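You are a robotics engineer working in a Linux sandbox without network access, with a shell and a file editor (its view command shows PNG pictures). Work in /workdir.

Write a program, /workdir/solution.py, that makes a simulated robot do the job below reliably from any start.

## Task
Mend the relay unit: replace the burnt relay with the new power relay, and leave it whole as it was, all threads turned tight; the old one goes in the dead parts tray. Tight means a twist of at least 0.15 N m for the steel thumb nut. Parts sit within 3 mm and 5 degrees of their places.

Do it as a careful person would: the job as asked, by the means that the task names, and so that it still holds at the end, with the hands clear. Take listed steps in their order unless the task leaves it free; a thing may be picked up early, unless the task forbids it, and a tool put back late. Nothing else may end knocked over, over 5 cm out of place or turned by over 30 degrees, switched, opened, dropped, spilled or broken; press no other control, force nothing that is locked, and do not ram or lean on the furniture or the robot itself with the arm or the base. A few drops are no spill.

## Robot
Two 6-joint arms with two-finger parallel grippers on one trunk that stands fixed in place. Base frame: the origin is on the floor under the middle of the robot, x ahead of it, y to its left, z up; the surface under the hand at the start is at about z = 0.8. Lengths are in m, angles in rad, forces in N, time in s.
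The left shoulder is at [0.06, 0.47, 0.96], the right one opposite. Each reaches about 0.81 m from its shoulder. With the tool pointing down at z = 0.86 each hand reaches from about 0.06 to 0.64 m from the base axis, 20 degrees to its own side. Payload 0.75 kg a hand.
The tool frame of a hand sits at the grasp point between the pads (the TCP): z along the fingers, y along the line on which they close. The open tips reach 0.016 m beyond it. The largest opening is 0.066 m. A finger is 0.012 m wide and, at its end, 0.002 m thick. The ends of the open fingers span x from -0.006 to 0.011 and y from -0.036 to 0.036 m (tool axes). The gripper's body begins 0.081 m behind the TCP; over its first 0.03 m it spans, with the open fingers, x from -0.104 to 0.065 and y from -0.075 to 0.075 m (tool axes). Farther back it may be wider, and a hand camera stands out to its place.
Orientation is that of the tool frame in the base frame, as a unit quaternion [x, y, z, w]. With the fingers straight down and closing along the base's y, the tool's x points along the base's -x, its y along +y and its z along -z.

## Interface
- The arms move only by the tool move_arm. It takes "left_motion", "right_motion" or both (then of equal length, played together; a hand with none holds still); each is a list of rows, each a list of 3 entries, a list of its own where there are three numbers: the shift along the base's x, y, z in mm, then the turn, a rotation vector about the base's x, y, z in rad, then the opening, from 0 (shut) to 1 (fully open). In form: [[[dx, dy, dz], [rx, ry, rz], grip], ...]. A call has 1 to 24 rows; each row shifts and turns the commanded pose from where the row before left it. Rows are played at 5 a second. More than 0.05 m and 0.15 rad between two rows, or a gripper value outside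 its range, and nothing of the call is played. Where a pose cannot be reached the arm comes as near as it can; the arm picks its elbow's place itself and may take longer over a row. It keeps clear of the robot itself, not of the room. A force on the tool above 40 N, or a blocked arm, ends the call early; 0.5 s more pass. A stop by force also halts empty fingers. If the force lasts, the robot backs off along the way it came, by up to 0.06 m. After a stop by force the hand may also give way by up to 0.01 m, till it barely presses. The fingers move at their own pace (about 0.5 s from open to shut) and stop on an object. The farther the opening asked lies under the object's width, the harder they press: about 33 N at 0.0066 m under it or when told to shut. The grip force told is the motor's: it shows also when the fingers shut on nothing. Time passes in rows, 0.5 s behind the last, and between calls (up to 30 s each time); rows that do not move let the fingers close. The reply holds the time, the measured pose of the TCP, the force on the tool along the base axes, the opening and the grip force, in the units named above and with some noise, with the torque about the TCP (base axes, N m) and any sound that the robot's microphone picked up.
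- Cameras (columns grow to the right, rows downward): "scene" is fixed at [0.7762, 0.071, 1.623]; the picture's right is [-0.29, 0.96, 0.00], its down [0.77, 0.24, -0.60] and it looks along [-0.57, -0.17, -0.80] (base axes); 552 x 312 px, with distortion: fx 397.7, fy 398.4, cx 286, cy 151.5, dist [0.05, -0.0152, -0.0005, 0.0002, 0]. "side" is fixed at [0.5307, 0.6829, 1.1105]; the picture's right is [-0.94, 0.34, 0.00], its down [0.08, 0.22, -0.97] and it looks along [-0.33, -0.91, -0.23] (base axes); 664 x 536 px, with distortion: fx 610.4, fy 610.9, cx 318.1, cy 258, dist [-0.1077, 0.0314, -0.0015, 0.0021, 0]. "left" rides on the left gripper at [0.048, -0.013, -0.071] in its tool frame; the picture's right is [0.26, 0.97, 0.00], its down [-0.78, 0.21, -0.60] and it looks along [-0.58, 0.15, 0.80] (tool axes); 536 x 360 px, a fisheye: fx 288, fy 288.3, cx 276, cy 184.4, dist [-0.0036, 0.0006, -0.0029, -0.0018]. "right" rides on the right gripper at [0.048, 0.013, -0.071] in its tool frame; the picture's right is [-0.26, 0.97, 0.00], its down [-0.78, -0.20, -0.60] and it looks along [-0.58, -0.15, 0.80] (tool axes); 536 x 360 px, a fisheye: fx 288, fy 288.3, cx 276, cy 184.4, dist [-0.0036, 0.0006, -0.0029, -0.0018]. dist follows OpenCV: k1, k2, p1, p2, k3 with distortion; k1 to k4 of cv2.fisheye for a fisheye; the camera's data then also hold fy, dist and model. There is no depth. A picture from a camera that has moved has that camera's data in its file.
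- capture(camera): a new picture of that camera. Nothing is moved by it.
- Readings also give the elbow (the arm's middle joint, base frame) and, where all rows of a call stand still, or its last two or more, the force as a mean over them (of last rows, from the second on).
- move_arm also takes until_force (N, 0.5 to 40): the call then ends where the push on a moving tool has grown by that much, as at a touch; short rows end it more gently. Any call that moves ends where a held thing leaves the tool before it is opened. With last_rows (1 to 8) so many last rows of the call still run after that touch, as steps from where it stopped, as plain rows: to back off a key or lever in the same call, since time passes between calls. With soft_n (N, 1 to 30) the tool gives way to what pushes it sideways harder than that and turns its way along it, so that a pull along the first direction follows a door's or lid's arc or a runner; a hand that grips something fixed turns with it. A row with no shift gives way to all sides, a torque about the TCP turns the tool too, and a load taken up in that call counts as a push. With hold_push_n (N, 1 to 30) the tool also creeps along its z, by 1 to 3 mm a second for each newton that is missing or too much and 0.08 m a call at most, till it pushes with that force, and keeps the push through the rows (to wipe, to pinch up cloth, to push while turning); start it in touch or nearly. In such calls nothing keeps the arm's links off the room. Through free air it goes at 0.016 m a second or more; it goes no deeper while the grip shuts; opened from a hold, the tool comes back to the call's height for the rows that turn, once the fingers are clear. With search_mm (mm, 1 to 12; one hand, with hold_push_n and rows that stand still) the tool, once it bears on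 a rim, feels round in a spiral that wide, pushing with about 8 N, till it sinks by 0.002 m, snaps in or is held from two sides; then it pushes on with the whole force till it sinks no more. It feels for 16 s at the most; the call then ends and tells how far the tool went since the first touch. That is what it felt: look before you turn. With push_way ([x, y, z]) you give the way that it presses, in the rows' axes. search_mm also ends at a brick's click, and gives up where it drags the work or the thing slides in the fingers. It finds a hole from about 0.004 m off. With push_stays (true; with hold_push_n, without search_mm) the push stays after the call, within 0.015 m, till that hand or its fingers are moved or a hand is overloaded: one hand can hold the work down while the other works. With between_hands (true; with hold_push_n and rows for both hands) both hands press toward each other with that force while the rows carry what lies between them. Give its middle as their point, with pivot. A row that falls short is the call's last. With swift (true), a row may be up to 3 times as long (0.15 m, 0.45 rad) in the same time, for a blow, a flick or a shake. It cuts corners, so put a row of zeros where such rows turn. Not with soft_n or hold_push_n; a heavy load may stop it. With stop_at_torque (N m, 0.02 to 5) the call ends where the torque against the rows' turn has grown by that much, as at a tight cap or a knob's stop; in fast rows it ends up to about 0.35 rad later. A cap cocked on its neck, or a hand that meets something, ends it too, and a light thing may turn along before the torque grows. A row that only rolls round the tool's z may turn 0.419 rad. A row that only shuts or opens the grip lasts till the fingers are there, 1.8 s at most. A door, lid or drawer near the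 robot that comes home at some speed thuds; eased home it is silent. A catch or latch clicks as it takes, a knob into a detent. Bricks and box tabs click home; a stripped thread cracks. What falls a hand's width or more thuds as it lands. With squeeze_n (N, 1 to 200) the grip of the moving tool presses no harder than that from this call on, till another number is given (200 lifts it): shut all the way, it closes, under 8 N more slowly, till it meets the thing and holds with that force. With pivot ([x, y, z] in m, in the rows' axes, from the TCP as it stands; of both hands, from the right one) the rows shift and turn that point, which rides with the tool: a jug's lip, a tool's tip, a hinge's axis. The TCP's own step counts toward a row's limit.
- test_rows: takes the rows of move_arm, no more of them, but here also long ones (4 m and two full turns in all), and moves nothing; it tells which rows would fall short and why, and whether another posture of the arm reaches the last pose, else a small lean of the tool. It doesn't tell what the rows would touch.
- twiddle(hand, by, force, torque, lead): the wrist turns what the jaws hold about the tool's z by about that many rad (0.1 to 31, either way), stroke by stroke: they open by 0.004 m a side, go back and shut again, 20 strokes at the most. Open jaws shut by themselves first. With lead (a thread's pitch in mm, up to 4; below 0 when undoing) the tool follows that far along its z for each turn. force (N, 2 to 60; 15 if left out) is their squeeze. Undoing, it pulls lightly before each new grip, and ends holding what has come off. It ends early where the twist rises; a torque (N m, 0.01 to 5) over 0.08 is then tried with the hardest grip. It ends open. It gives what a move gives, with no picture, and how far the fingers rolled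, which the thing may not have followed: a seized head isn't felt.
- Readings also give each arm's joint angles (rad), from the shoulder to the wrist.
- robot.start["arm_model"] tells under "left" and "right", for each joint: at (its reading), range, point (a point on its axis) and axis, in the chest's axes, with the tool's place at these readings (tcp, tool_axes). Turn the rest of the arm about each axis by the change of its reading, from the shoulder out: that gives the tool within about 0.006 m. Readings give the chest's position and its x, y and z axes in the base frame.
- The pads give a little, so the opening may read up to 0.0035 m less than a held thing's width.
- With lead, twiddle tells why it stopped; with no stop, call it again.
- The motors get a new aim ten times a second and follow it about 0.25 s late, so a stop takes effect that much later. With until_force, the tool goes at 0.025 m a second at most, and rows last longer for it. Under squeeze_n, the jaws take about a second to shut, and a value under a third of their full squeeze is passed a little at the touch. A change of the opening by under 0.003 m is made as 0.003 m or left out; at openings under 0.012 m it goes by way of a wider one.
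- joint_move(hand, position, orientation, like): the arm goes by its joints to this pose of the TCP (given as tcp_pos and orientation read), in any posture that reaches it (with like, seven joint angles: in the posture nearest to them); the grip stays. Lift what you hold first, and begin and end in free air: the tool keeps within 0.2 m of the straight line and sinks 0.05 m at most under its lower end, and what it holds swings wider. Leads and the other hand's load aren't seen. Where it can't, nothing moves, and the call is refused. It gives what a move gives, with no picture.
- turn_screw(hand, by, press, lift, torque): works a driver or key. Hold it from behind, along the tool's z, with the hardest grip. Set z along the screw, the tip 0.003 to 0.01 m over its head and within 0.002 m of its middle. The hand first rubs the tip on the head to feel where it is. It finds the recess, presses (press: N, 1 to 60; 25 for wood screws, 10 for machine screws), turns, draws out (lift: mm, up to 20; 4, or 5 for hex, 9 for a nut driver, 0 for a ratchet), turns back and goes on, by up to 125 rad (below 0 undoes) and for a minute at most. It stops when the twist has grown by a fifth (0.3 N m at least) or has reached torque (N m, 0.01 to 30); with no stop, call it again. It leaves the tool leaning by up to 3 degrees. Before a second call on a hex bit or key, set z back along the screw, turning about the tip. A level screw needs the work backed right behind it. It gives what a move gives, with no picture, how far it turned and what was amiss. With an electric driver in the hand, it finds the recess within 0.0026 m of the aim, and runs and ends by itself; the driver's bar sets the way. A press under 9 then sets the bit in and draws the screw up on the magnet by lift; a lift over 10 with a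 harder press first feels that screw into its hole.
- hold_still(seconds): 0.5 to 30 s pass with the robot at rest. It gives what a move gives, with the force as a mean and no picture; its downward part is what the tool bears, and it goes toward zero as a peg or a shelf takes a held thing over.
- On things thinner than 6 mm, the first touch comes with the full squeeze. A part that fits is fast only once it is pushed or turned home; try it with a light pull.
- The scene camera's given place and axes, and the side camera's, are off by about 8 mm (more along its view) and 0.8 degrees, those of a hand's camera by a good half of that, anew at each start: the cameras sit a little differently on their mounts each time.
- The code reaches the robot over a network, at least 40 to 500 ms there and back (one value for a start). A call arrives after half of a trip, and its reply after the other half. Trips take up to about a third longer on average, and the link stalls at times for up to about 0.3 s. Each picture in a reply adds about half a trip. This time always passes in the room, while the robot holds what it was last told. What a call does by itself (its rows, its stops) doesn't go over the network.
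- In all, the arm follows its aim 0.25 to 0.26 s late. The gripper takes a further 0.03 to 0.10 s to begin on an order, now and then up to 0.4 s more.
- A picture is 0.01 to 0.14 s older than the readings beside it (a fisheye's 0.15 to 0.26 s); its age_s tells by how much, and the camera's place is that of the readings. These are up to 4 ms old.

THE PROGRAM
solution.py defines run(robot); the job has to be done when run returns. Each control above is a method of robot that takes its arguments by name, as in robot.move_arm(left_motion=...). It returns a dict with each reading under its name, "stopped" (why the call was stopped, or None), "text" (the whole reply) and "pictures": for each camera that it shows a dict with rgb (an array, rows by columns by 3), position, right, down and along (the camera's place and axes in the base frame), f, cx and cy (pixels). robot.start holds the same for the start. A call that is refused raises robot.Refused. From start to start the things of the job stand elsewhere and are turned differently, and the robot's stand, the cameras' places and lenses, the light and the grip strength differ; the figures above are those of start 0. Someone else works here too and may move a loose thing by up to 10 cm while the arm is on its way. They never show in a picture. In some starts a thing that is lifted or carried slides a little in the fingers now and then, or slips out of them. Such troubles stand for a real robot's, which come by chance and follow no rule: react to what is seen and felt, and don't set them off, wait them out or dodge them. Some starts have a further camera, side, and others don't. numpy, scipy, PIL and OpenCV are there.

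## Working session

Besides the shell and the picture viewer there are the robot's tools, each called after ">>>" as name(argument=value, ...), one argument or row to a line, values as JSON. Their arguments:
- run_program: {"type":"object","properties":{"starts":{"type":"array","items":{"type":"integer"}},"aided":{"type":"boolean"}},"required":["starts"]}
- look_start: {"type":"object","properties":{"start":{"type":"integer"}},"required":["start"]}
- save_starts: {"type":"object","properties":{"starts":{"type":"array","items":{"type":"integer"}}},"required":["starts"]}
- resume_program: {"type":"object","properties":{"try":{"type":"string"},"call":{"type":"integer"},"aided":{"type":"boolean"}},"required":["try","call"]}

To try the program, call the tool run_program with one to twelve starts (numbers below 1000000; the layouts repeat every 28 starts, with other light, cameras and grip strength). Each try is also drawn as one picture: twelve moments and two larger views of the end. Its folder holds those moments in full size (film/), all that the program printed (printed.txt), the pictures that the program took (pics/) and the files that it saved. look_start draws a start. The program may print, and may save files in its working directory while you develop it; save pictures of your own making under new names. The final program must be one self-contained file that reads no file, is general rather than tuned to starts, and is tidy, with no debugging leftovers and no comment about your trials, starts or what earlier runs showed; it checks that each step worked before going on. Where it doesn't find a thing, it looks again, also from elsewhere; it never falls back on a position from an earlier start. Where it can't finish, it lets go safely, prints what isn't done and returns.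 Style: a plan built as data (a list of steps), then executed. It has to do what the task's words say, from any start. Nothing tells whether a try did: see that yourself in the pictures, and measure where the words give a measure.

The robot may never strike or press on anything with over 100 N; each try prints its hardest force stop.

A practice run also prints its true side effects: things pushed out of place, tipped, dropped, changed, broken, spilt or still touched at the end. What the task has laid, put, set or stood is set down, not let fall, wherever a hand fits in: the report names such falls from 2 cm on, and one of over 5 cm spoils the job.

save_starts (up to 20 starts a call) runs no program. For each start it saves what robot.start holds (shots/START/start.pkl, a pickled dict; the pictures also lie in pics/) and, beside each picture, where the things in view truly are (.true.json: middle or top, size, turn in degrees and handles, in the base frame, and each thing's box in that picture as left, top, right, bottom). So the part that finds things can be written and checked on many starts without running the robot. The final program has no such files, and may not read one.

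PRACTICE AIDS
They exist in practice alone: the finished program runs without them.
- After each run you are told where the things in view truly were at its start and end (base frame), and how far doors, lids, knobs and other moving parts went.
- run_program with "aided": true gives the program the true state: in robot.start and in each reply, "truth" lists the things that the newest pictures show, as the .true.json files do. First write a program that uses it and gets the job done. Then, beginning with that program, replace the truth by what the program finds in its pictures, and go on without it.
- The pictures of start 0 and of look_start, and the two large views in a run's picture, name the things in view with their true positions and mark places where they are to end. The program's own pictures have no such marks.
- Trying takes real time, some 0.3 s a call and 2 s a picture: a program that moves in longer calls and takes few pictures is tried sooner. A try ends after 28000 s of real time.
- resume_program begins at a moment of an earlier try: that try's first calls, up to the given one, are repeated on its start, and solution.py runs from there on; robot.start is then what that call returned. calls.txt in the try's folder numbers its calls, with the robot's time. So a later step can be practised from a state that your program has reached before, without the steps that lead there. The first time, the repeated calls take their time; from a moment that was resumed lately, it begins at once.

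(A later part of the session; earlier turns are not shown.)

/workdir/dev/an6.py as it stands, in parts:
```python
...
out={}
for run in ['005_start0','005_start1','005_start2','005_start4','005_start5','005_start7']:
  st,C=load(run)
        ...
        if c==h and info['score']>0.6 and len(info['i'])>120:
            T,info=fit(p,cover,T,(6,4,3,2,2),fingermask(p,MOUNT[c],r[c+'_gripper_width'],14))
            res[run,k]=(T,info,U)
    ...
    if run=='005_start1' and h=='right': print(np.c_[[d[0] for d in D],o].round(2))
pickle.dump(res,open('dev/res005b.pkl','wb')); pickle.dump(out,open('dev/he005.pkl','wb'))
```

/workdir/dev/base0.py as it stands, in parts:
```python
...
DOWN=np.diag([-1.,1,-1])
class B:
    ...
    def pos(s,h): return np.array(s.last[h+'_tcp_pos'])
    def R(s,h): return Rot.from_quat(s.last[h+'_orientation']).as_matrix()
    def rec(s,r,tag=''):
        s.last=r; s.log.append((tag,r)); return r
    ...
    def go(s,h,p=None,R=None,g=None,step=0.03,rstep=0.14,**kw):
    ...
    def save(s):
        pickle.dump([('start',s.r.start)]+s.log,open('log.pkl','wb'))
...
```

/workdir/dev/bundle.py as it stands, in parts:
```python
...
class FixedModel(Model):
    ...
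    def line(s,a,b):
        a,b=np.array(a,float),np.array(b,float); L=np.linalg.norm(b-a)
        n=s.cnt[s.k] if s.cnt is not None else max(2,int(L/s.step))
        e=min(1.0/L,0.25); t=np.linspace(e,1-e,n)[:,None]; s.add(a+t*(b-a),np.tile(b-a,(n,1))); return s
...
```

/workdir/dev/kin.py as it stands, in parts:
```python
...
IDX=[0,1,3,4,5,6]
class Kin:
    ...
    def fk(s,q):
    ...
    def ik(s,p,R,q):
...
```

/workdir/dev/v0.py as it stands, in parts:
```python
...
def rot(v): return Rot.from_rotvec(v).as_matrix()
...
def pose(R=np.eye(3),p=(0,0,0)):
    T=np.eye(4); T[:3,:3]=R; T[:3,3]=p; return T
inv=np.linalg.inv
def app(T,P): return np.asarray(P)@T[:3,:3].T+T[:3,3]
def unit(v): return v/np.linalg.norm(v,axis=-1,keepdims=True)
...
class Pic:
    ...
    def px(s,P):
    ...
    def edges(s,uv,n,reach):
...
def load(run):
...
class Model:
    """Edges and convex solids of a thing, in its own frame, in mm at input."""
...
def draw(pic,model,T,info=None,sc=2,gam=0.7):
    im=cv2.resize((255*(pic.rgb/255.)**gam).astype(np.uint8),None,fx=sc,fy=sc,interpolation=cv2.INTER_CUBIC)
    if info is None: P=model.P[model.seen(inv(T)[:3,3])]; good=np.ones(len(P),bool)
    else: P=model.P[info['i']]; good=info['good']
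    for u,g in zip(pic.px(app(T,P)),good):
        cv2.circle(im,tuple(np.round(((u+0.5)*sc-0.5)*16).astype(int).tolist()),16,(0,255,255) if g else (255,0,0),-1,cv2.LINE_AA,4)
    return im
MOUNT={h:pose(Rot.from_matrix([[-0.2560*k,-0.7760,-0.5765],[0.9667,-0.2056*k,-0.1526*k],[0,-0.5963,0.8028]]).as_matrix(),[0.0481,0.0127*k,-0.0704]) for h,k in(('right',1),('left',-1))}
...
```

```bash
cd /workdir; cat > dev/an7.py <<'E'
import sys; sys.path.insert(0,'dev')
from v0 import *
import pickle
from scipy.optimize import least_squares
from PIL import Image
he=pickle.load(open('dev/he005.pkl','rb'))
def fpts(f,w):
    # f: xa,ya,za, xb,zb, outer slopes dx,dy per mm back, far slope
    P=[];D=[]
    for sg,g in((-1,f[:9]),(1,f[9:])):
        A=np.array([g[0],g[1],g[2]]); B=np.array([g[3],g[8],g[4]]); dA=np.array([g[5],g[6],-1]); dB=np.array([g[7],0,-1])
        for p0,d,ts in((A,dA,np.linspace(2,26,13)),(B,dB,np.linspace(2,36,18)),(A,B-A,np.linspace(.2,.8,6))):
            Q=p0+ts[:,None]*d; Q[:,1]=sg*(Q[:,1]+w*500); P.append(Q/1000); D.append(np.tile(d*[1,sg,1],(len(ts),1)))
    return np.vstack(P),unit(np.vstack(D))
f=np.array([8.5,1,16,-1.3,16,0.33,0.25,-0.25,0]*2,float)
def grid(pics,h,f):
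    best=None; c=np.zeros(3)
    for span,step,bl in((16,2,3),(3,0.75,1.2)):
        a=np.arange(-span,span+.01,step)/1000; G=np.stack(np.meshgrid(a,a,a),-1).reshape(-1,3)+c; S=0
        for p,w in pics:
            g=np.log(cv2.GaussianBlur(p.img.mean(2),(0,0),bl)+15); gx=cv2.Sobel(g,cv2.CV_32F,1,0)*bl; gy=cv2.Sobel(g,cv2.CV_32F,0,1)*bl
            P,D=fpts(f,w); Pc=app(inv(MOUNT[h]),P); t=p.px(Pc+D@MOUNT[h][:3,:3]*1e-4)-p.px(Pc); n=unit(np.c_[t[:,1],-t[:,0]])
            uv=p.px(Pc[None]-(G@MOUNT[h][:3,:3])[:,None]).round().astype(int).clip(0,[p.w-1,p.h-1])
            S=S+np.minimum(np.abs(gx[uv[...,1],uv[...,0]]*n[:,0]+gy[uv[...,1],uv[...,0]]*n[:,1]),1.5).sum(1)
        c=G[S.argmax()]
    return c
sets=[]
for run in ['005_start0','005_start1','005_start2','005_start4','005_start5','005_start7']:
  st,C=load(run)
  for h in('right','left'):
    if h=='left' and run[-1] not in '507': continue
    pics=[(p,r[h+'_gripper_width']) for c,p,r,_ in C if c==h][:4]
    m=grid(pics,h,f); sets.append([run,h,pics,np.r_[m*1000,0,0,0]])
def mount(h,x):
    M=MOUNT[h]@pose(rot(np.radians(x[3:]))); M[:3,3]+=x[:3]/1000; return M
for reach in(8,5,3,2,2):
    meas=[]
    for run,h,pics,x in sets:
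        Mi=inv(mount(h,x)); o=[]
        for p,w in pics:
            P,D=fpts(f,w); Pc=app(Mi,P); uv=p.px(Pc); t=p.px(Pc+D@Mi[:3,:3].T*1e-4)-uv; n=unit(np.c_[t[:,1],-t[:,0]])
            d,g=p.edges(uv,n,reach); o.append((uv+n*d[:,None],n,np.clip((g-5)/10,0,1)))
        meas.append(o)
    def res(z):
        f=z[:18]; o=[]
        for k,(run,h,pics,_) in enumerate(sets):
            x=z[18+6*k:24+6*k]; Mi=inv(mount(h,x))
            for (p,w),(m,n,wt) in zip(pics,meas[k]): o.append(((p.px(app(Mi,fpts(f,w)[0]))-m)*n).sum(1)*wt/0.3)
            o.append(x[3:]/0.25)
            if (run,h) in he: o.append((x[:2]-he[run,h][6:8]*1000)/0.5)
        o.append([(f[2]+f[4]+f[11]+f[13]-64)/0.01,(f[8])/0.05,f[17]/0.05,(f[1]-1.5)/0.7,(f[10]-1.5)/.7])
        return np.concatenate(o)
    s=least_squares(res,np.r_[f,np.ravel([q[3] for q in sets])],loss='soft_l1',max_nfev=6); f=s.x[:18]
    for k in range(len(sets)): sets[k][3]=s.x[18+6*k:24+6*k]
print(f.reshape(2,9).round(3),np.median(np.abs(s.fun))*0.3)
for run,h,pics,x in sets: print(run,h,x.round(2),(he[run,h][6:9]*1000).round(1) if (run,h) in he else '',np.degrees(he[run,h][9:12]).round(2) if (run,h) in he else '')
ims=[]
for k in(0,2,5):
  run,h,pics,x=sets[k]
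  for p,w in pics[1:4:2]:
    m=Model(); m.P=fpts(f,w)[0]; ims.append(draw(p,m,inv(mount(h,x)),sc=2)[100:600,150:950])
Image.fromarray(np.vstack([np.hstack(ims[i:i+2]) for i in(0,2,4)])).save('v/a.png')
E
time python3 dev/an7.py
```

```text
[[ 8.417  0.145 15.972 -1.275 15.984  0.216  0.603 -0.199  0.024]
 [ 9.158  0.27  16.221 -1.345 15.977  0.214  0.42  -0.128 -0.056]] 0.18483150415617863
005_start0 right [-1.23  0.74 -0.36 -0.15 -0.03  0.02] [-1.8  0.6 -0.4] [0.44 0.07 0.01]
005_start0 left [ 3.28  0.78  3.27 -0.1   0.12 -0.11] [3.2 0.2 2.2] [0.13 0.04 0.  ]
005_start1 right [-2.35 -3.97 -0.09 -0.18  0.19  0.17] [-2.9 -3.2  0.8] [-0.07 -0.14 -0.07]
005_start2 right [-8.03 -3.26  7.59 -0.4  -0.17  0.34] [-8.3 -3.   6.9] [-0.25 -0.21 -0.08]
005_start4 right [-0.09 -0.05  5.08 -0.21 -0.09  0.15] [0.3 0.3 5.7] [-0.09  0.15  0.06]
005_start5 right [-6.85 -0.61 13.95 -0.15 -0.14  0.01] [-6.7 -0.5 13.6] [-0.34 -0.05 -0.  ]
005_start5 left [-2.08  2.06 -3.55 -0.11  0.17 -0.53] [-2.8  1.9 -1.2] [-0.12 -0.12 -0.11]
005_start7 right [ 6.01 -2.08 -5.01 -0.25 -0.17  0.14]  
005_start7 left [ 0.03 -2.63 -2.42 -0.17  0.24 -0.01] [ 0.2 -1.9 -1.6] [-0.22  0.1   0.13]
real	0m5.310s
user	0m6.069s
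sys	0m0.244s
```

View /workdir/v/a.png

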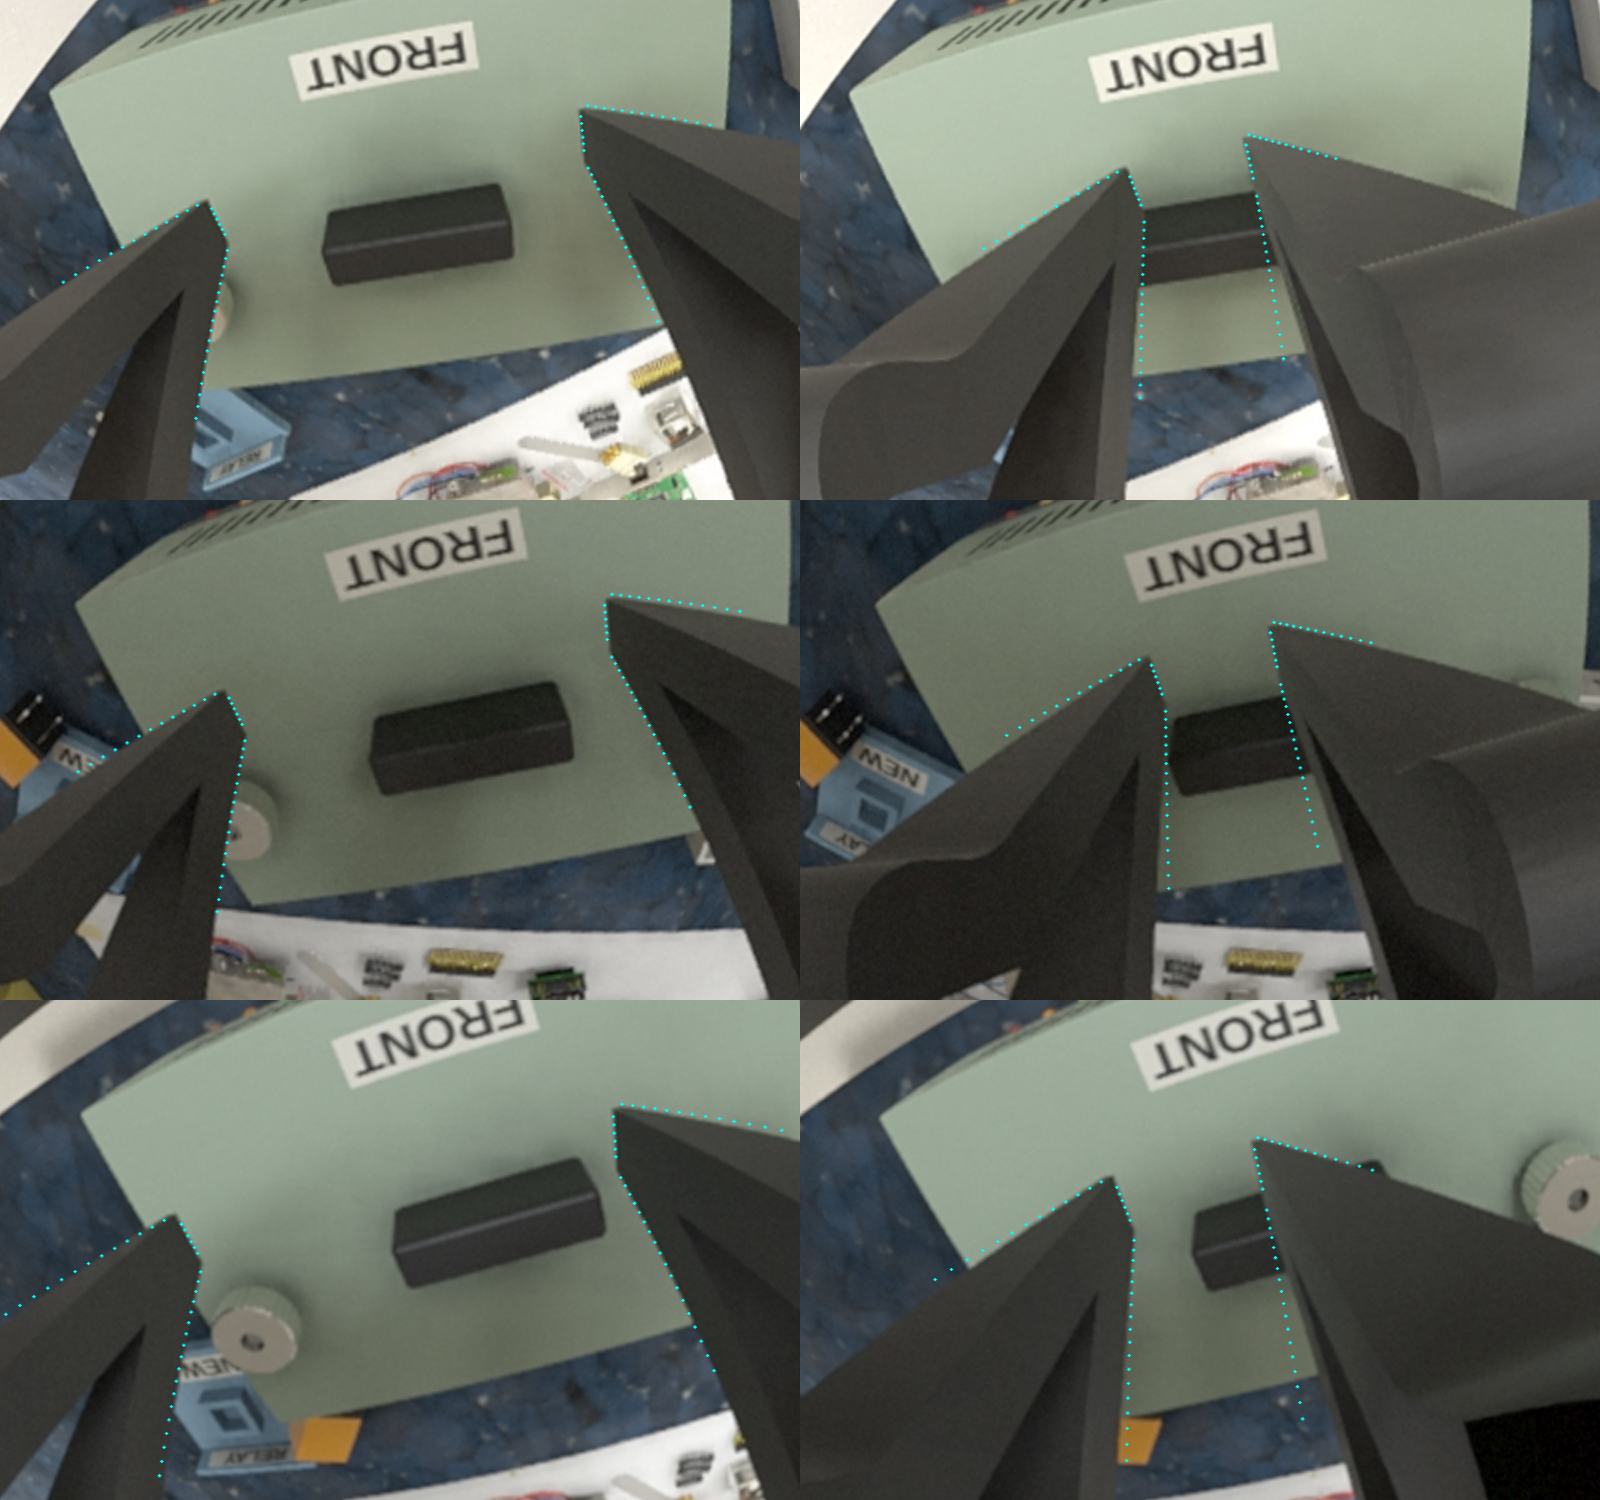

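```bash
cd /workdir; sed -i 's/dB=np.array(\[g\[7\],0,-1\])/dB=np.array([g[7],g[8],-1])/; s/B=np.array(\[g\[3\],g\[8\],g\[4\]\])/B=np.array([g[3],g[1],g[4]])/; s/o.append(\[(f\[2\]+f\[4\].*/o.append(np.r_[(f[2]+f[4]+f[11]+f[13]-64)\/0.01,(f[:9]-f[9:])\/0.001,f[1]\/0.5])/; s/f=np.array(\[8.5,1,16,-1.3,16,0.33,0.25,-0.25,0\]/f=np.array([8.7,0.1,16,-1.3,16,0.21,0.5,-0.2,0.05]/; s/if c==h\]\[:4\]/if c==h][:3]/; s/for reach in(8,5,3,2,2)/for reach in(8,8,6,5,3,2,2,2)/; s/pics\[1:4:2\]/pics[1:3]/; s/max_nfev=6/max_nfev=12/' dev/an7.py; sed -i 's/^def grid(pics,h,f):/f0=f.copy()\ndef grid(pics,h,f):/' dev/an7.py; python3 dev/an7.py; python3 -c "
from PIL import Image
Image.open('/workdir/v/a.png').resize((1100,1030)).save('/workdir/v/a.png')"
```

```text
[[ 9.129 -0.015 16.106 -1.374 15.894  0.174  0.513 -0.353  0.096]
 [ 9.129 -0.015 16.106 -1.374 15.894  0.174  0.513 -0.353  0.096]] 0.10472119957605186
005_start0 right [-2.3   0.21 -1.19  0.79  0.17 -0.11] [-1.8  0.6 -0.4] [0.44 0.07 0.01]
005_start0 left [ 3.53 -0.08  2.22  0.06  0.22 -0.14] [3.2 0.2 2.2] [0.13 0.04 0.  ]
005_start1 right [-2.84 -3.42  0.64  0.04 -0.2  -0.06] [-2.9 -3.2  0.8] [-0.07 -0.14 -0.07]
005_start2 right [-8.03 -3.24  6.66 -0.08 -0.37 -0.05] [-8.3 -3.   6.9] [-0.25 -0.21 -0.08]
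005_start4 right [-0.1   0.01  4.89  0.02 -0.03  0.32] [0.3 0.3 5.7] [-0.09  0.15  0.06]
005_start5 right [-6.45 -0.6  14.43 -0.43 -0.07 -0.01] [-6.7 -0.5 13.6] [-0.34 -0.05 -0.  ]
005_start5 left [-2.68  1.74 -2.62 -0.03  0.38 -0.76] [-2.8  1.9 -1.2] [-0.12 -0.12 -0.11]
005_start7 right [ 6.63 -2.   -5.1  -0.41 -0.1   0.14]  
005_start7 left [-0.05 -2.73 -2.53 -0.02  0.27  0.22] [ 0.2 -1.9 -1.6] [-0.22  0.1   0.13]
```

View /workdir/v/a.png

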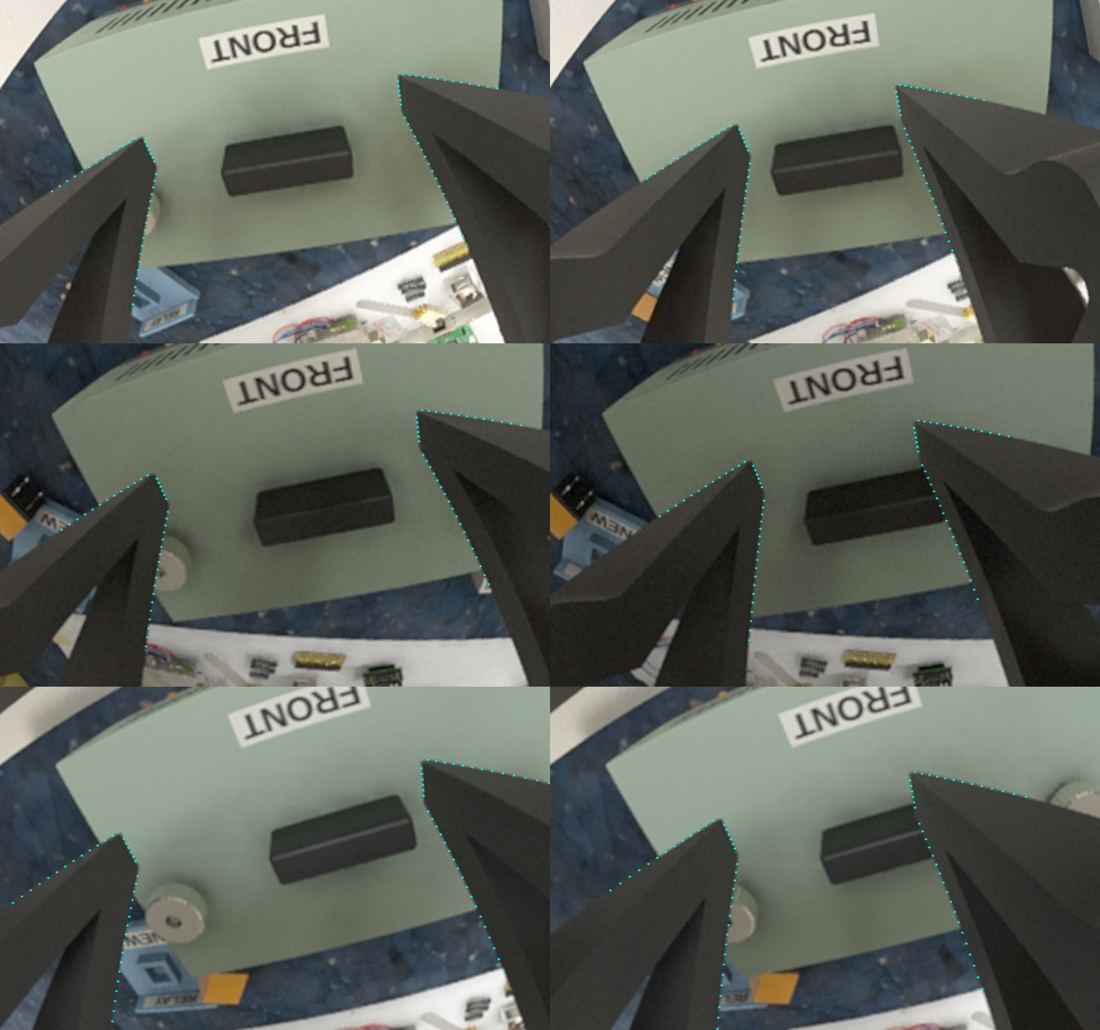

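```bash
cd /workdir; cat dev/base0.py dev/kin.py > solution.py; cat >> solution.py <<'E'
def run(robot):
    b=B(robot); h='right'; K=Kin(robot.start,h); out=[]
    b.go('left',[0.3,0.33,1.08],DOWN)
    def q(): return K.ik(b.pos(h),b.R(h),np.array(b.last[h+'_joint angles'])[IDX])
    for P in ([0.3,-0.3,1.0],[0.40,-0.08,0.96],[0.33,-0.5,0.88]):
        b.go(h,[P[0],P[1],1.02],DOWN); b.go(h,P,DOWN); qc=K.ik(b.cp[h],b.cR[h],q())
        for i in range(4):
            out.append((qc.copy(),q(),b.last)); b.rec(robot.hold_still(seconds=0.5))
        for d in [1]*10+[-1]*20+[1]*14+[0]*4:
            qc=qc+d*0.003*np.array([1,1,-1,1,1,1]); p,R,_=K.fk(qc); b.go(h,p,R); out.append((qc.copy(),q(),b.last))
        for i in range(4):
            b.rec(robot.hold_still(seconds=4)); out.append((qc.copy(),q(),b.last))
        b.go(h,[P[0],P[1],1.02],DOWN)
    pickle.dump(out,open('j.pkl','wb'))
E
```

```text
(no output)
```

>>> run_program(
  starts=[15,44],
)

```text
start 15: the program ran to its end; ended at 209 s after 178 calls; force stops 0; side effects: none; picture: runs/006_start15/film.png
truly, at the start (base frame, m): relay unit middle [0.322, -0.112, 0.849], turned -100.0 degrees; unit cover middle [0.322, -0.112, 0.864], turned -100.0 degrees; power relay middle [0.36, -0.317, 0.833], turned -83.0 degrees; steel thumb nut middle [0.346, -0.046, 0.892], turned -100.0 degrees; steel thumb nut middle [0.321, -0.183, 0.892], turned -100.0 degrees; dead parts tray top [0.37, 0.101, 0.804], turned -103.0 degrees; dead parts tray middle [0.37, 0.101, 0.812], turned -103.0 degrees; relay holder middle [0.358, -0.318, 0.814], turned -83.0 degrees; jumper board middle [0.567, -0.033, 0.811], turned -73.0 degrees; edge connector adapter middle [0.55, -0.099, 0.804],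 turned -95.0 degrees; chip tester power switch middle [0.567, 0.294, 0.845], slid to 0.0 (shut 0.0, open 0.012); tin signal modulator middle [0.578, -0.243, 0.813], turned -98.0 degrees; 20-pin memory chip marked 006 middle [0.554, -0.15, 0.805], turned -102.0 degrees; printer port bracket middle [0.627, -0.022, 0.813], turned -82.0 degrees; clear relay middle [0.598, -0.108, 0.812], turned -83.0 degrees; 20-pin memory chip marked 005 middle [0.564, -0.151, 0.805], turned -112.0 degrees
truly, at the end (base frame, m): relay unit middle [0.322, -0.112, 0.849], turned -100.0 degrees; unit cover middle [0.322, -0.112, 0.864], turned -100.0 degrees; power relay middle [0.36, -0.317, 0.833], turned -83.0 degrees; steel thumb nut middle [0.346, -0.046, 0.892], turned -100.0 degrees; steel thumb nut middle [0.321, -0.183, 0.892], turned -100.0 degrees; dead parts tray top [0.37, 0.101, 0.804], turned -103.0 degrees; relay holder middle [0.358, -0.318, 0.814], turned -83.0 degrees; cell contact slider middle [0.55, -0.509, 0.839], slid to 0.0 (shut 0.0, open 0.007); cell tester load key middle [0.568, -0.559, 0.828], slid to -0.0 (shut 0.0, open 0.002); cell tester middle [0.58, -0.535, 0.821], turned -90.0 degrees; aa battery middle [0.56, -0.627, 0.807], turned 0.0 degrees; aa battery middle [0.56, -0.655, 0.807], turned 0.0 degrees; chip tester power switch middle [0.567, 0.294, 0.845], slid to 0.0 (shut 0.0, open 0.012); aa battery middle [0.56, -0.683, 0.807], turned 0.0 degrees; chip tester test key middle [0.568, 0.362, 0.84], slid to -0.0 (shut 0.0, open 0.002); dead parts tray middle [0.37, 0.101, 0.812], turned -103.0 degrees
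truly, parts that move: chip tester power switch slides from 0 (shut) to 12 (open) mm: 0 at the start, 0 to 0 on the way, 0 at the end; chip tester test key slides from 0 (shut) to 2 (open) mm: -0 at the start, -0 to -0 on the way, -0 at the end; test socket lid turns from 0 (shut) to 105 (open) degrees: -0 at the start, -0 to -0 on the way, -0 at the end; cell contact slider slides from 0 (shut) to 7 (open) mm: 0 at the start, 0 to 0 on the way, 0 at the end; cell tester load key slides from 0 (shut) to 2 (open) mm: -0 at the start, -0 to -0 on the way, -0 at the end

start 44: the program ran to its end; ended at 239 s after 178 calls; force stops 0; side effects: none; picture: runs/006_start44/film.png
truly, at the start (base frame, m): relay unit middle [0.323, -0.084, 0.849], turned -117.0 degrees; unit cover middle [0.323, -0.084, 0.864], turned -117.0 degrees; power relay middle [0.39, -0.262, 0.833], turned -99.0 degrees; steel thumb nut middle [0.366, -0.028, 0.892], turned -117.0 degrees; steel thumb nut middle [0.302, -0.152, 0.892], turned -117.0 degrees; dead parts tray top [0.4, 0.149, 0.804], turned -166.0 degrees; relay holder middle [0.388, -0.262, 0.814], turned -99.0 degrees; cell contact slider middle [0.55, -0.409, 0.839], slid to 0.0 (shut 0.0, open 0.007); dead parts tray middle [0.4, 0.149, 0.812], turned -166.0 degrees; red wire middle [0.581, -0.167, 0.803]; tin signal modulator middle [0.578, -0.143, 0.813], turned -98.0 degrees; blue wire middle [0.59, -0.181, 0.804]; orange wire middle [0.589, -0.166, 0.805]; black wire middle [0.602, -0.184, 0.808]; black wire middle [0.6, -0.172, 0.807]; cell tester load key middle [0.568, -0.459, 0.828], slid to -0.0 (shut 0.0, open 0.002)
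truly, at the end (base frame, m): relay unit middle [0.323, -0.084, 0.849], turned -117.0 degrees; unit cover middle [0.323, -0.084, 0.864], turned -117.0 degrees; power relay middle [0.39, -0.262, 0.833], turned -99.0 degrees; steel thumb nut middle [0.366, -0.028, 0.892], turned -117.0 degrees; steel thumb nut middle [0.302, -0.152, 0.892], turned -117.0 degrees; dead parts tray top [0.4, 0.149, 0.804], turned -166.0 degrees; cell contact slider middle [0.55, -0.409, 0.839], slid to 0.0 (shut 0.0, open 0.007); cell tester load key middle [0.568, -0.459, 0.828], slid to -0.0 (shut 0.0, open 0.002); aa battery middle [0.56, -0.527, 0.807], turned 0.0 degrees; aa battery middle [0.56, -0.555, 0.807], turned 0.0 degrees; relay holder middle [0.388, -0.262, 0.814], turned -99.0 degrees; aa battery middle [0.56, -0.583, 0.807], turned 0.0 degrees; cell tester middle [0.58, -0.435, 0.821], turned -90.0 degrees; dead parts tray middle [0.4, 0.149, 0.812], turned -166.0 degrees; chip tester power switch middle [0.567, 0.394, 0.845], slid to 0.0 (shut 0.0, open 0.012); chip tester test key middle [0.568, 0.462, 0.84], slid to -0.0 (shut 0.0, open 0.002)
truly, parts that move: cell contact slider slides from 0 (shut) to 7 (open) mm: 0 at the start, 0 to 0 on the way, 0 at the end; cell tester load key slides from 0 (shut) to 2 (open) mm: -0 at the start, -0 to -0 on the way, -0 at the end; chip tester power switch slides from 0 (shut) to 12 (open) mm: 0 at the start, 0 to 0 on the way, 0 at the end; chip tester test key slides from 0 (shut) to 2 (open) mm: -0 at the start, -0 to -0 on the way, -0 at the end
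```

```bash
cd /workdir; cat > dev/plot.py <<'E'
import numpy as np,cv2
from PIL import Image
def plot(series,w=320,h=240,title='',ylim=None):
    im=np.full((h,w,3),255,np.uint8); X=np.concatenate([s[0] for s in series]); Y=np.concatenate([s[1] for s in series])
    x0,x1,y0,y1=X.min(),X.max(),Y.min(),Y.max()
    if ylim: y0,y1=ylim
    f=lambda x,y:(int(25+(x-x0)/(x1-x0+1e-9)*(w-35)),int(h-15-(y-y0)/(y1-y0+1e-9)*(h-35)))
    st=10**np.floor(np.log10(y1-y0+1e-9)); st=st/2 if (y1-y0)/st<3 else st
    for y in np.arange(np.ceil(y0/st)*st,y1+1e-9,st):
        cv2.line(im,f(x0,y),f(x1,y),(120,)*3 if abs(y)<1e-9 else (220,)*3); cv2.putText(im,'%g'%round(y,4),(0,f(x0,y)[1]),0,0.35,(0,0,0))
    for s,c in zip(series,[(220,0,0),(0,150,0),(0,0,220),(200,120,0),(150,0,150),(0,150,150)]*5):
        cv2.polylines(im,[np.array([f(x,y) for x,y in zip(*s)])],False,c,1,cv2.LINE_AA)
    cv2.putText(im,title+' x:%g..%g'%(round(x0,3),round(x1,3)),(30,12),0,0.4,(0,0,0)); return im
def sheet(ims,n,f='/workdir/v/a.png'):
    ims=list(ims); H=max(i.shape[0] for i in ims); W=max(i.shape[1] for i in ims)
    ims=[np.pad(i,((0,H-i.shape[0]),(0,W-i.shape[1]),(0,0))) for i in ims]
    while len(ims)%n: ims.append(np.zeros_like(ims[0]))
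    Image.fromarray(np.vstack([np.hstack(ims[i:i+n]) for i in range(0,len(ims),n)])).save(f)
E
python3 - <<'E'
import sys,pickle; sys.path.insert(0,'dev')
from plot import *
ims=[]
for s in(15,44):
    o=pickle.load(open(f'runs/006_start{s}/j.pkl','rb')); U=np.array([a-b for a,b,_ in o]).reshape(3,-1,6)*1000
    for j in range(6): ims.append(plot([(np.arange(U.shape[1]),U[k,:,j]) for k in range(3)],title=f'{s} j{j} qc-q',ylim=(-25,25),h=300))
sheet(ims,6)
E
```

```text
(no output)
```

View /workdir/v/a.png

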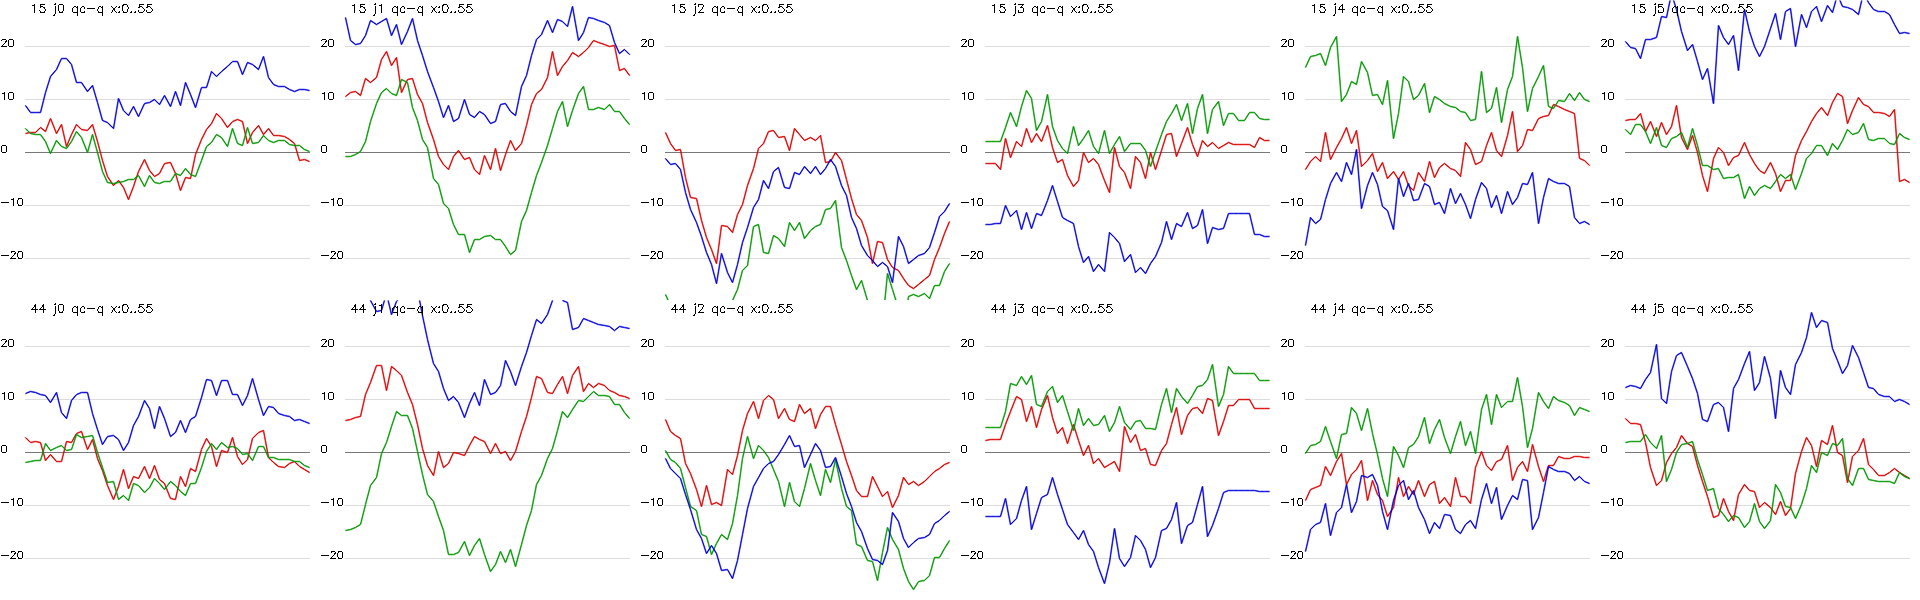

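```bash
cd /workdir; python3 - <<'E'
import sys,pickle; sys.path.insert(0,'dev')
import numpy as np
np.set_printoptions(precision=1,suppress=True,linewidth=200)
o=pickle.load(open(f'runs/006_start15/j.pkl','rb'))[56:112]
q0=o[0][0]
for qc,q,r in o[:52]:
    print(((qc-q0)*1000)[0].round(0),(np.array(r['right_joint angles'])[[0,1,3,4,5,6]]-q0)*1000,(q-q0)*1000,r['right_force'])
print(o[10][2]['text'][-400:])
E
```

```text
0.0 [ -3.4   1.4  24.7  -2.6 -14.1  -4.6] [ -4.5   0.7  26.9  -2.1 -16.1  -4.3] [7.7, 8.4, 1.3]
0.0 [ -3.4   1.4  28.7  -2.6 -18.1  -4.6] [ -3.5   0.7  28.8  -2.1 -18.1  -3.4] [8.2, 8.5, 1.2]
0.0 [ -3.4   1.4  29.7  -2.6 -18.1  -4.6] [ -3.4   0.5  29.3  -2.1 -18.3  -5.2] [6.9, 8.0, 2.3]
0.0 [ -3.4   1.4  29.7  -2.6 -18.1  -4.6] [ -3.3  -0.1  30.4  -2.1 -18.7  -5.2] [6.6, 7.9, 1.2]
3.0 [ -0.4  -0.6  31.7  -2.6 -14.1  -0.6] [  0.9   0.9  29.6  -1.7 -13.4  -1. ] [3.8, 0.7, -0.7]
6.0 [  6.6  -0.6  31.7  -2.6 -12.1   6.4] [  6.2   0.2  30.8  -1.6 -13.9   4.4] [2.2, 2.1, 0.0]
9.0 [  6.6  -0.6  31.7   2.4 -14.1   6.4] [  6.7  -0.2  29.8   4.1 -12.9   4.4] [1.8, 0.8, -0.1]
12.0 [10.6  1.4 21.7  2.4  2.9  9.4] [10.9  0.7 20.7  3.3  2.5 10.7] [-8.1, -9.2, -2.2]
15.0 [13.6  2.4 17.7  4.4  2.9 13.4] [14.2  2.9 16.9  3.4  4.  14. ] [-6.8, -8.0, -0.8]
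18.0 [15.6  6.4 15.7  8.4  2.9 14.4] [15.8  6.9 13.3  7.8  4.6 15.4] [-8.3, -10.0, -2.4]
21.0 [17.6  8.4 14.7 16.4  4.9 16.4] [17.  10.2 11.4 16.8  8.2 18. ] [-8.1, -10.7, -2.4]
24.0 [22.6  8.4 14.7 16.4  6.9 21.4] [21.2 10.1 11.2 18.2  6.8 20.2] [-4.8, -7.5, -0.2]
27.0 [26.6 13.4  7.7 16.4 11.9 25.4] [26.9 13.8  8.2 16.  11.9 26.1] [-7.9, -11.6, -2.8]
30.0 [27.6 20.4  0.7 25.4 16.9 25.4] [26.6 21.6 -2.  25.  19.3 25.4] [-7.4, -11.2, -2.5]
27.0 [27.6 20.4  0.7 25.4 15.9 25.4] [26.9 21.  -1.1 24.8 16.1 25.7] [-2.3, -2.5, 0.0]
24.0 [27.6 20.4  0.7 23.4 13.9 25.4] [27.6 21.5 -1.7 23.2 14.9 26.4] [-4.2, -3.8, 0.2]
21.0 [26.6 20.4  0.7 22.4  8.9 23.4] [26.6 20.   0.4 21.1  7.4 23.4] [4.4, 4.9, 2.0]
18.0 [24.6 20.4  0.7 13.4 11.9 21.4] [23.9 23.  -4.  13.1 15.3 21.2] [0.2, 0.9, 0.0]
15.0 [20.6 20.4  0.7 13.4  6.9 20.4] [20.7 21.  -1.3 13.8  7.5 17.9] [2.4, 4.0, 0.2]
12.0 [17.6 20.4  8.7  9.4 -4.1 16.4] [17.6 21.5  7.   9.4 -2.3 17. ] [6.6, 9.0, 1.5]
9.0 [13.6 20.4  8.7  6.4 -4.1 13.4] [14.1 19.6 10.   4.9 -4.4 13.8] [6.0, 8.2, -0.1]
6.0 [10.6 20.4  8.7  6.4 -4.1 11.4] [11.1 19.6  9.6  4.8 -4.1 10.8] [4.6, 7.3, 0.7]
3.0 [ 6.6 18.4 10.7  2.4 -5.1  7.4] [ 7.3 18.5 13.2  3.2 -7.8  7.1] [6.5, 7.6, 0.2]
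0.0 [  5.6  15.4  17.7  -2.6 -14.1   7.4] [  6.5  15.5  17.7  -4.2 -13.    8.7] [10.3, 11.5, 1.5]
-3.0 [  1.6  15.4  19.7  -2.6 -12.1   2.4] [  1.3  15.8  16.2  -2.7 -10.5   3.5] [5.7, 7.0, -1.3]
-6.0 [ -0.4   9.4  21.7  -7.6 -18.1   0.4] [ -0.4  10.4  20.8  -7.5 -16.5   2.2] [10.0, 11.4, 1.4]
-9.0 [ -3.4   6.4  24.7 -10.6 -21.1  -0.6] [ -3.1   7.5  22.2 -12.1 -19.   -2.3] [10.0, 11.4, 1.4]
-12.0 [ -7.4   2.4  29.7 -12.6 -23.1  -4.6] [ -6.6   3.9  28.1 -12.1 -21.3  -5.7] [9.0, 11.2, 1.9]
-15.0 [-10.4  -2.6  33.7 -16.6 -26.1  -7.6] [ -9.5   0.6  29.8 -16.7 -23.7  -8.3] [9.3, 11.5, 0.9]
-18.0 [-13.4  -2.6  33.7 -19.6 -26.1 -12.6] [-14.   -1.6  32.  -19.7 -26.5 -12.5] [9.2, 10.0, 1.0]
-21.0 [-17.4  -5.6  36.7 -21.6 -30.1 -16.6] [-16.7  -4.7  34.6 -22.7 -28.8 -16.9] [6.9, 7.7, -0.3]
-24.0 [-20.4  -7.6  38.7 -24.6 -33.1 -18.6] [-20.9  -6.3  34.8 -24.3 -31.5 -19. ] [9.9, 11.2, 1.1]
-27.0 [-22.4  -9.6  40.7 -24.6 -35.1 -19.6] [-22.8  -7.7  37.5 -24.3 -33.  -22.9] [10.4, 12.1, 0.3]
-30.0 [-24.4 -12.6  40.7 -30.6 -37.1 -21.6] [-25.5 -11.4  39.1 -30.2 -36.2 -23.1] [9.3, 10.7, 0.7]
-27.0 [-24.4 -14.6  45.7 -30.6 -42.1 -23.6] [-25.6 -14.   44.9 -30.3 -42.3 -23. ] [9.8, 11.0, 0.9]
-24.0 [-24.4 -14.6  45.7 -30.6 -31.1 -23.6] [-25.2 -13.   44.4 -29.8 -31.5 -22.8] [1.1, 0.2, -2.1]
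-21.0 [-24.4 -14.6  45.7 -26.6 -30.1 -21.6] [-23.  -13.5  44.2 -28.4 -29.4 -20.7] [-0.1, -0.7, -2.4]
-18.0 [-20.4 -14.6  45.7 -26.6 -30.1 -18.6] [-21.4 -13.7  43.9 -27.  -30.3 -19.3] [1.3, 1.5, -1.4]
-15.0 [-17.4 -14.6  42.7 -21.6 -23.1 -14.6] [-17.9 -13.1  39.1 -21.  -20.7 -16.4] [-6.2, -7.6, -3.5]
-12.0 [-12.4 -14.6  42.7 -21.6 -25.1 -11.6] [-13.1 -13.4  39.9 -21.2 -23.9 -11.5] [-0.5, -1.0, -1.4]
-9.0 [-12.4 -14.6  40.7 -14.6 -25.1 -11.6] [-13.6 -13.6  39.1 -12.7 -23.4 -10.7] [-2.4, -3.4, -0.5]
-6.0 [ -7.4 -14.6  42.7 -14.6 -28.1  -6.6] [ -7.7 -13.7  39.7 -14.3 -28.   -6.6] [2.0, 0.5, 1.2]
-3.0 [ -3.4 -12.6  35.7 -12.6 -18.1  -4.6] [ -4.3 -12.6  35.4 -14.  -19.1  -5.3] [-8.1, -10.7, -2.7]
0.0 [-3.4 -5.6 26.7 -3.6 -9.1 -4.6] [-4.6 -4.9 22.8 -3.6 -7.8 -4.4] [-8.5, -9.9, -2.4]
3.0 [  1.6  -5.6  26.7  -3.6 -12.1  -0.6] [ 1.3 -4.9 22.9 -5.1 -9.1 -0.4] [-3.9, -6.0, -0.4]
6.0 [ 5.6 -5.6 24.7 -3.6 -9.1  2.4] [ 4.  -5.1 23.5 -3.5 -8.2  2.2] [-5.4, -6.9, -1.2]
9.0 [ 5.6 -4.6 24.7  4.4 -7.1  4.4] [ 5.8 -3.5 24.8  3.9 -7.4  3.5] [-8.3, -9.6, -2.6]
12.0 [10.6  1.4 19.7  4.4 -0.1  9.4] [ 9.8  3.9 15.1  4.6  3.3  9.5] [-8.8, -11.1, -2.2]
12.0 [10.6  1.4 19.7  4.4 -0.1  9.4] [10.1  3.9 14.7  4.6  3.7  9.8] [-6.9, -9.3, -2.2]
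12.0 [10.6  1.4 17.7  4.4  1.9  9.4] [ 9.7  3.5 15.1  5.9  2.2  9.3] [-6.5, -8.6, -2.0]
12.0 [10.6  1.4 17.7  4.4  1.9  9.4] [ 9.8  3.9 14.5  5.9  2.4  9.5] [-6.6, -8.0, -2.6]
12.0 [10.6  2.4 17.7  4.4  1.9  9.4] [10.5  3.  15.6  4.4  0.9 10.2] [-5.7, -7.2, -2.7]
]
right_force: [-8.1, -10.7, -2.4]
right_wrist_torque: [0.06, -0.11, 0.07]
right_gripper_width: 0.0659
right_grip_force: 0.1
right_joint angles: [0.871, 0.606, 0.0, 1.037, 0.017, 1.527, 0.869]
right_elbow: [0.2021, -0.3021, 1.1731]
right joints allow a turn about the tool's z of: [2.094, -3.84]
chest position: [-0.0002, -0.0001, 0.96]
chest axes: [[1.0, 0.0, 0.0], [0.0, 1.0, 0.0], [0.0, 0.0, 1.0]]
```

```bash
cd /workdir; cat dev/base0.py dev/kin.py > solution.py; cat >> solution.py <<'E'
def run(robot):
    b=B(robot); h='right'; K=Kin(robot.start,h); f=open('o.txt','w')
    def P(*a): print(*a,file=f)
    b.go('left',[0.3,0.33,1.08],DOWN)
    b.go(h,[0.33,-0.3,1.0],DOWN)
    r=robot.test_rows(right_motion=[[[0,0,0],[0,0,0],1]]); P(r)
    r=robot.test_rows(right_motion=[[[200,200,0],[0,0,0],1],[[100,100,0],[0,0,0],1]]); P(r)
    def rel(tag,p0,R0): P(tag,((b.pos(h)-p0)*1000).round(1),(Rot.from_matrix(b.R(h)@R0.T).as_rotvec()*1000).round(0),b.last['right_force'],b.last['right_joint angles'])
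    def mv(rows): b.rec(robot.move_arm(right_motion=rows))
    mv([[[10,0,0],[0,0,0.1],1]])
    p0,R0=b.pos(h),b.R(h); mv([[[0.3,0,0],[0,0,0.003],1]]*24); rel('24 rows .3mm 3mrad',p0,R0)
    p0,R0=b.pos(h),b.R(h); mv([[[0.04,0,0],[0,0,0.0004],1]]*24);mv([[[0.04,0,0],[0,0,0.0004],1]]*24);mv([[[0.04,0,0],[0,0,0.0004],1]]*24); rel('72 rows .04mm .4mrad',p0,R0)
    p0,R0=b.pos(h),b.R(h)
    for i in range(24): mv([[[0.3,0,0],[0,0,0.0],1]]); rel('x %.1f'%(0.3*i+0.3),p0,R0)
    p0,R0=b.pos(h),b.R(h)
    for i in range(20): mv([[[0.,0,0],[0,0,0.002],1]]); rel('rz %d'%(2*i+2),p0,R0)
    p0,R0=b.pos(h),b.R(h)
    for i in range(20): mv([[[0.,0,0],[0,0.002,0],1]]); rel('ry %d'%(2*i+2),p0,R0)
    f.close()
E
```

```text
(no output)
```

>>> run_program(
  starts=[9],
  aided=true,
)

```text
start 9: the program ran to its end; ended at 81 s after 73 calls; force stops 0; side effects: none; picture: runs/007_start9/film.png
truly, at the start (base frame, m): relay unit middle [0.338, -0.196, 0.849], turned -81.0 degrees; unit cover middle [0.338, -0.196, 0.864], turned -81.0 degrees; power relay middle [0.373, -0.364, 0.833], turned -106.0 degrees; steel thumb nut middle [0.339, -0.125, 0.892], turned -81.0 degrees; steel thumb nut middle [0.361, -0.263, 0.892], turned -81.0 degrees; dead parts tray top [0.388, 0.028, 0.804], turned 169.0 degrees; spare memory chip middle [0.524, 0.482, 0.806], turned -90.0 degrees; relay holder middle [0.371, -0.363, 0.814], turned -106.0 degrees; spare memory chip middle [0.55, 0.482, 0.806], turned -98.0 degrees; chip tray middle [0.55, 0.51, 0.805], turned -90.0 degrees; chip tester test key middle [0.568, 0.362, 0.84], slid to -0.0 (shut 0.0, open 0.002); spare memory chip middle [0.576, 0.482, 0.806], turned -82.0 degrees; chip tester power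 switch middle [0.567, 0.294, 0.845], slid to 0.0 (shut 0.0, open 0.012); test socket lid middle [0.613, 0.356, 0.853], turned to -0.0 degrees (shut 0.0, open 105.0); chip tester middle [0.595, 0.32, 0.828], turned -90.0 degrees; tin signal modulator middle [0.578, -0.243, 0.813], turned -98.0 degrees
truly, at the end (base frame, m): relay unit middle [0.338, -0.196, 0.849], turned -81.0 degrees; unit cover middle [0.338, -0.196, 0.864], turned -81.0 degrees; power relay middle [0.373, -0.364, 0.833], turned -106.0 degrees; steel thumb nut middle [0.339, -0.125, 0.892], turned -81.0 degrees; steel thumb nut middle [0.361, -0.263, 0.892], turned -81.0 degrees; dead parts tray top [0.388, 0.028, 0.804], turned 169.0 degrees; relay holder middle [0.371, -0.363, 0.814], turned -106.0 degrees; tin signal modulator middle [0.578, -0.243, 0.813], turned -98.0 degrees; red wire middle [0.581, -0.267, 0.803]; orange wire middle [0.589, -0.266, 0.805]; blue wire middle [0.59, -0.281, 0.804]; black wire middle [0.6, -0.272, 0.807]; black wire middle [0.602, -0.284, 0.808]; 20-pin memory chip marked 006 middle [0.554, -0.15, 0.805], turned -102.0 degrees; 20-pin memory chip marked 005 middle [0.564, -0.151, 0.805], turned -112.0 degrees; cell contact slider middle [0.55, -0.509, 0.839], slid to 0.0 (shut 0.0, open 0.007)
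truly, parts that move: chip tester test key slides from 0 (shut) to 2 (open) mm: -0 at the start, -0 to -0 on the way, -0 at the end; chip tester power switch slides from 0 (shut) to 12 (open) mm: 0 at the start, 0 to 0 on the way, 0 at the end; test socket lid turns from 0 (shut) to 105 (open) degrees: -0 at the start, -0 to -0 on the way, -0 at the end; cell contact slider slides from 0 (shut) to 7 (open) mm: 0 at the start, 0 to 0 on the way, 0 at the end
```

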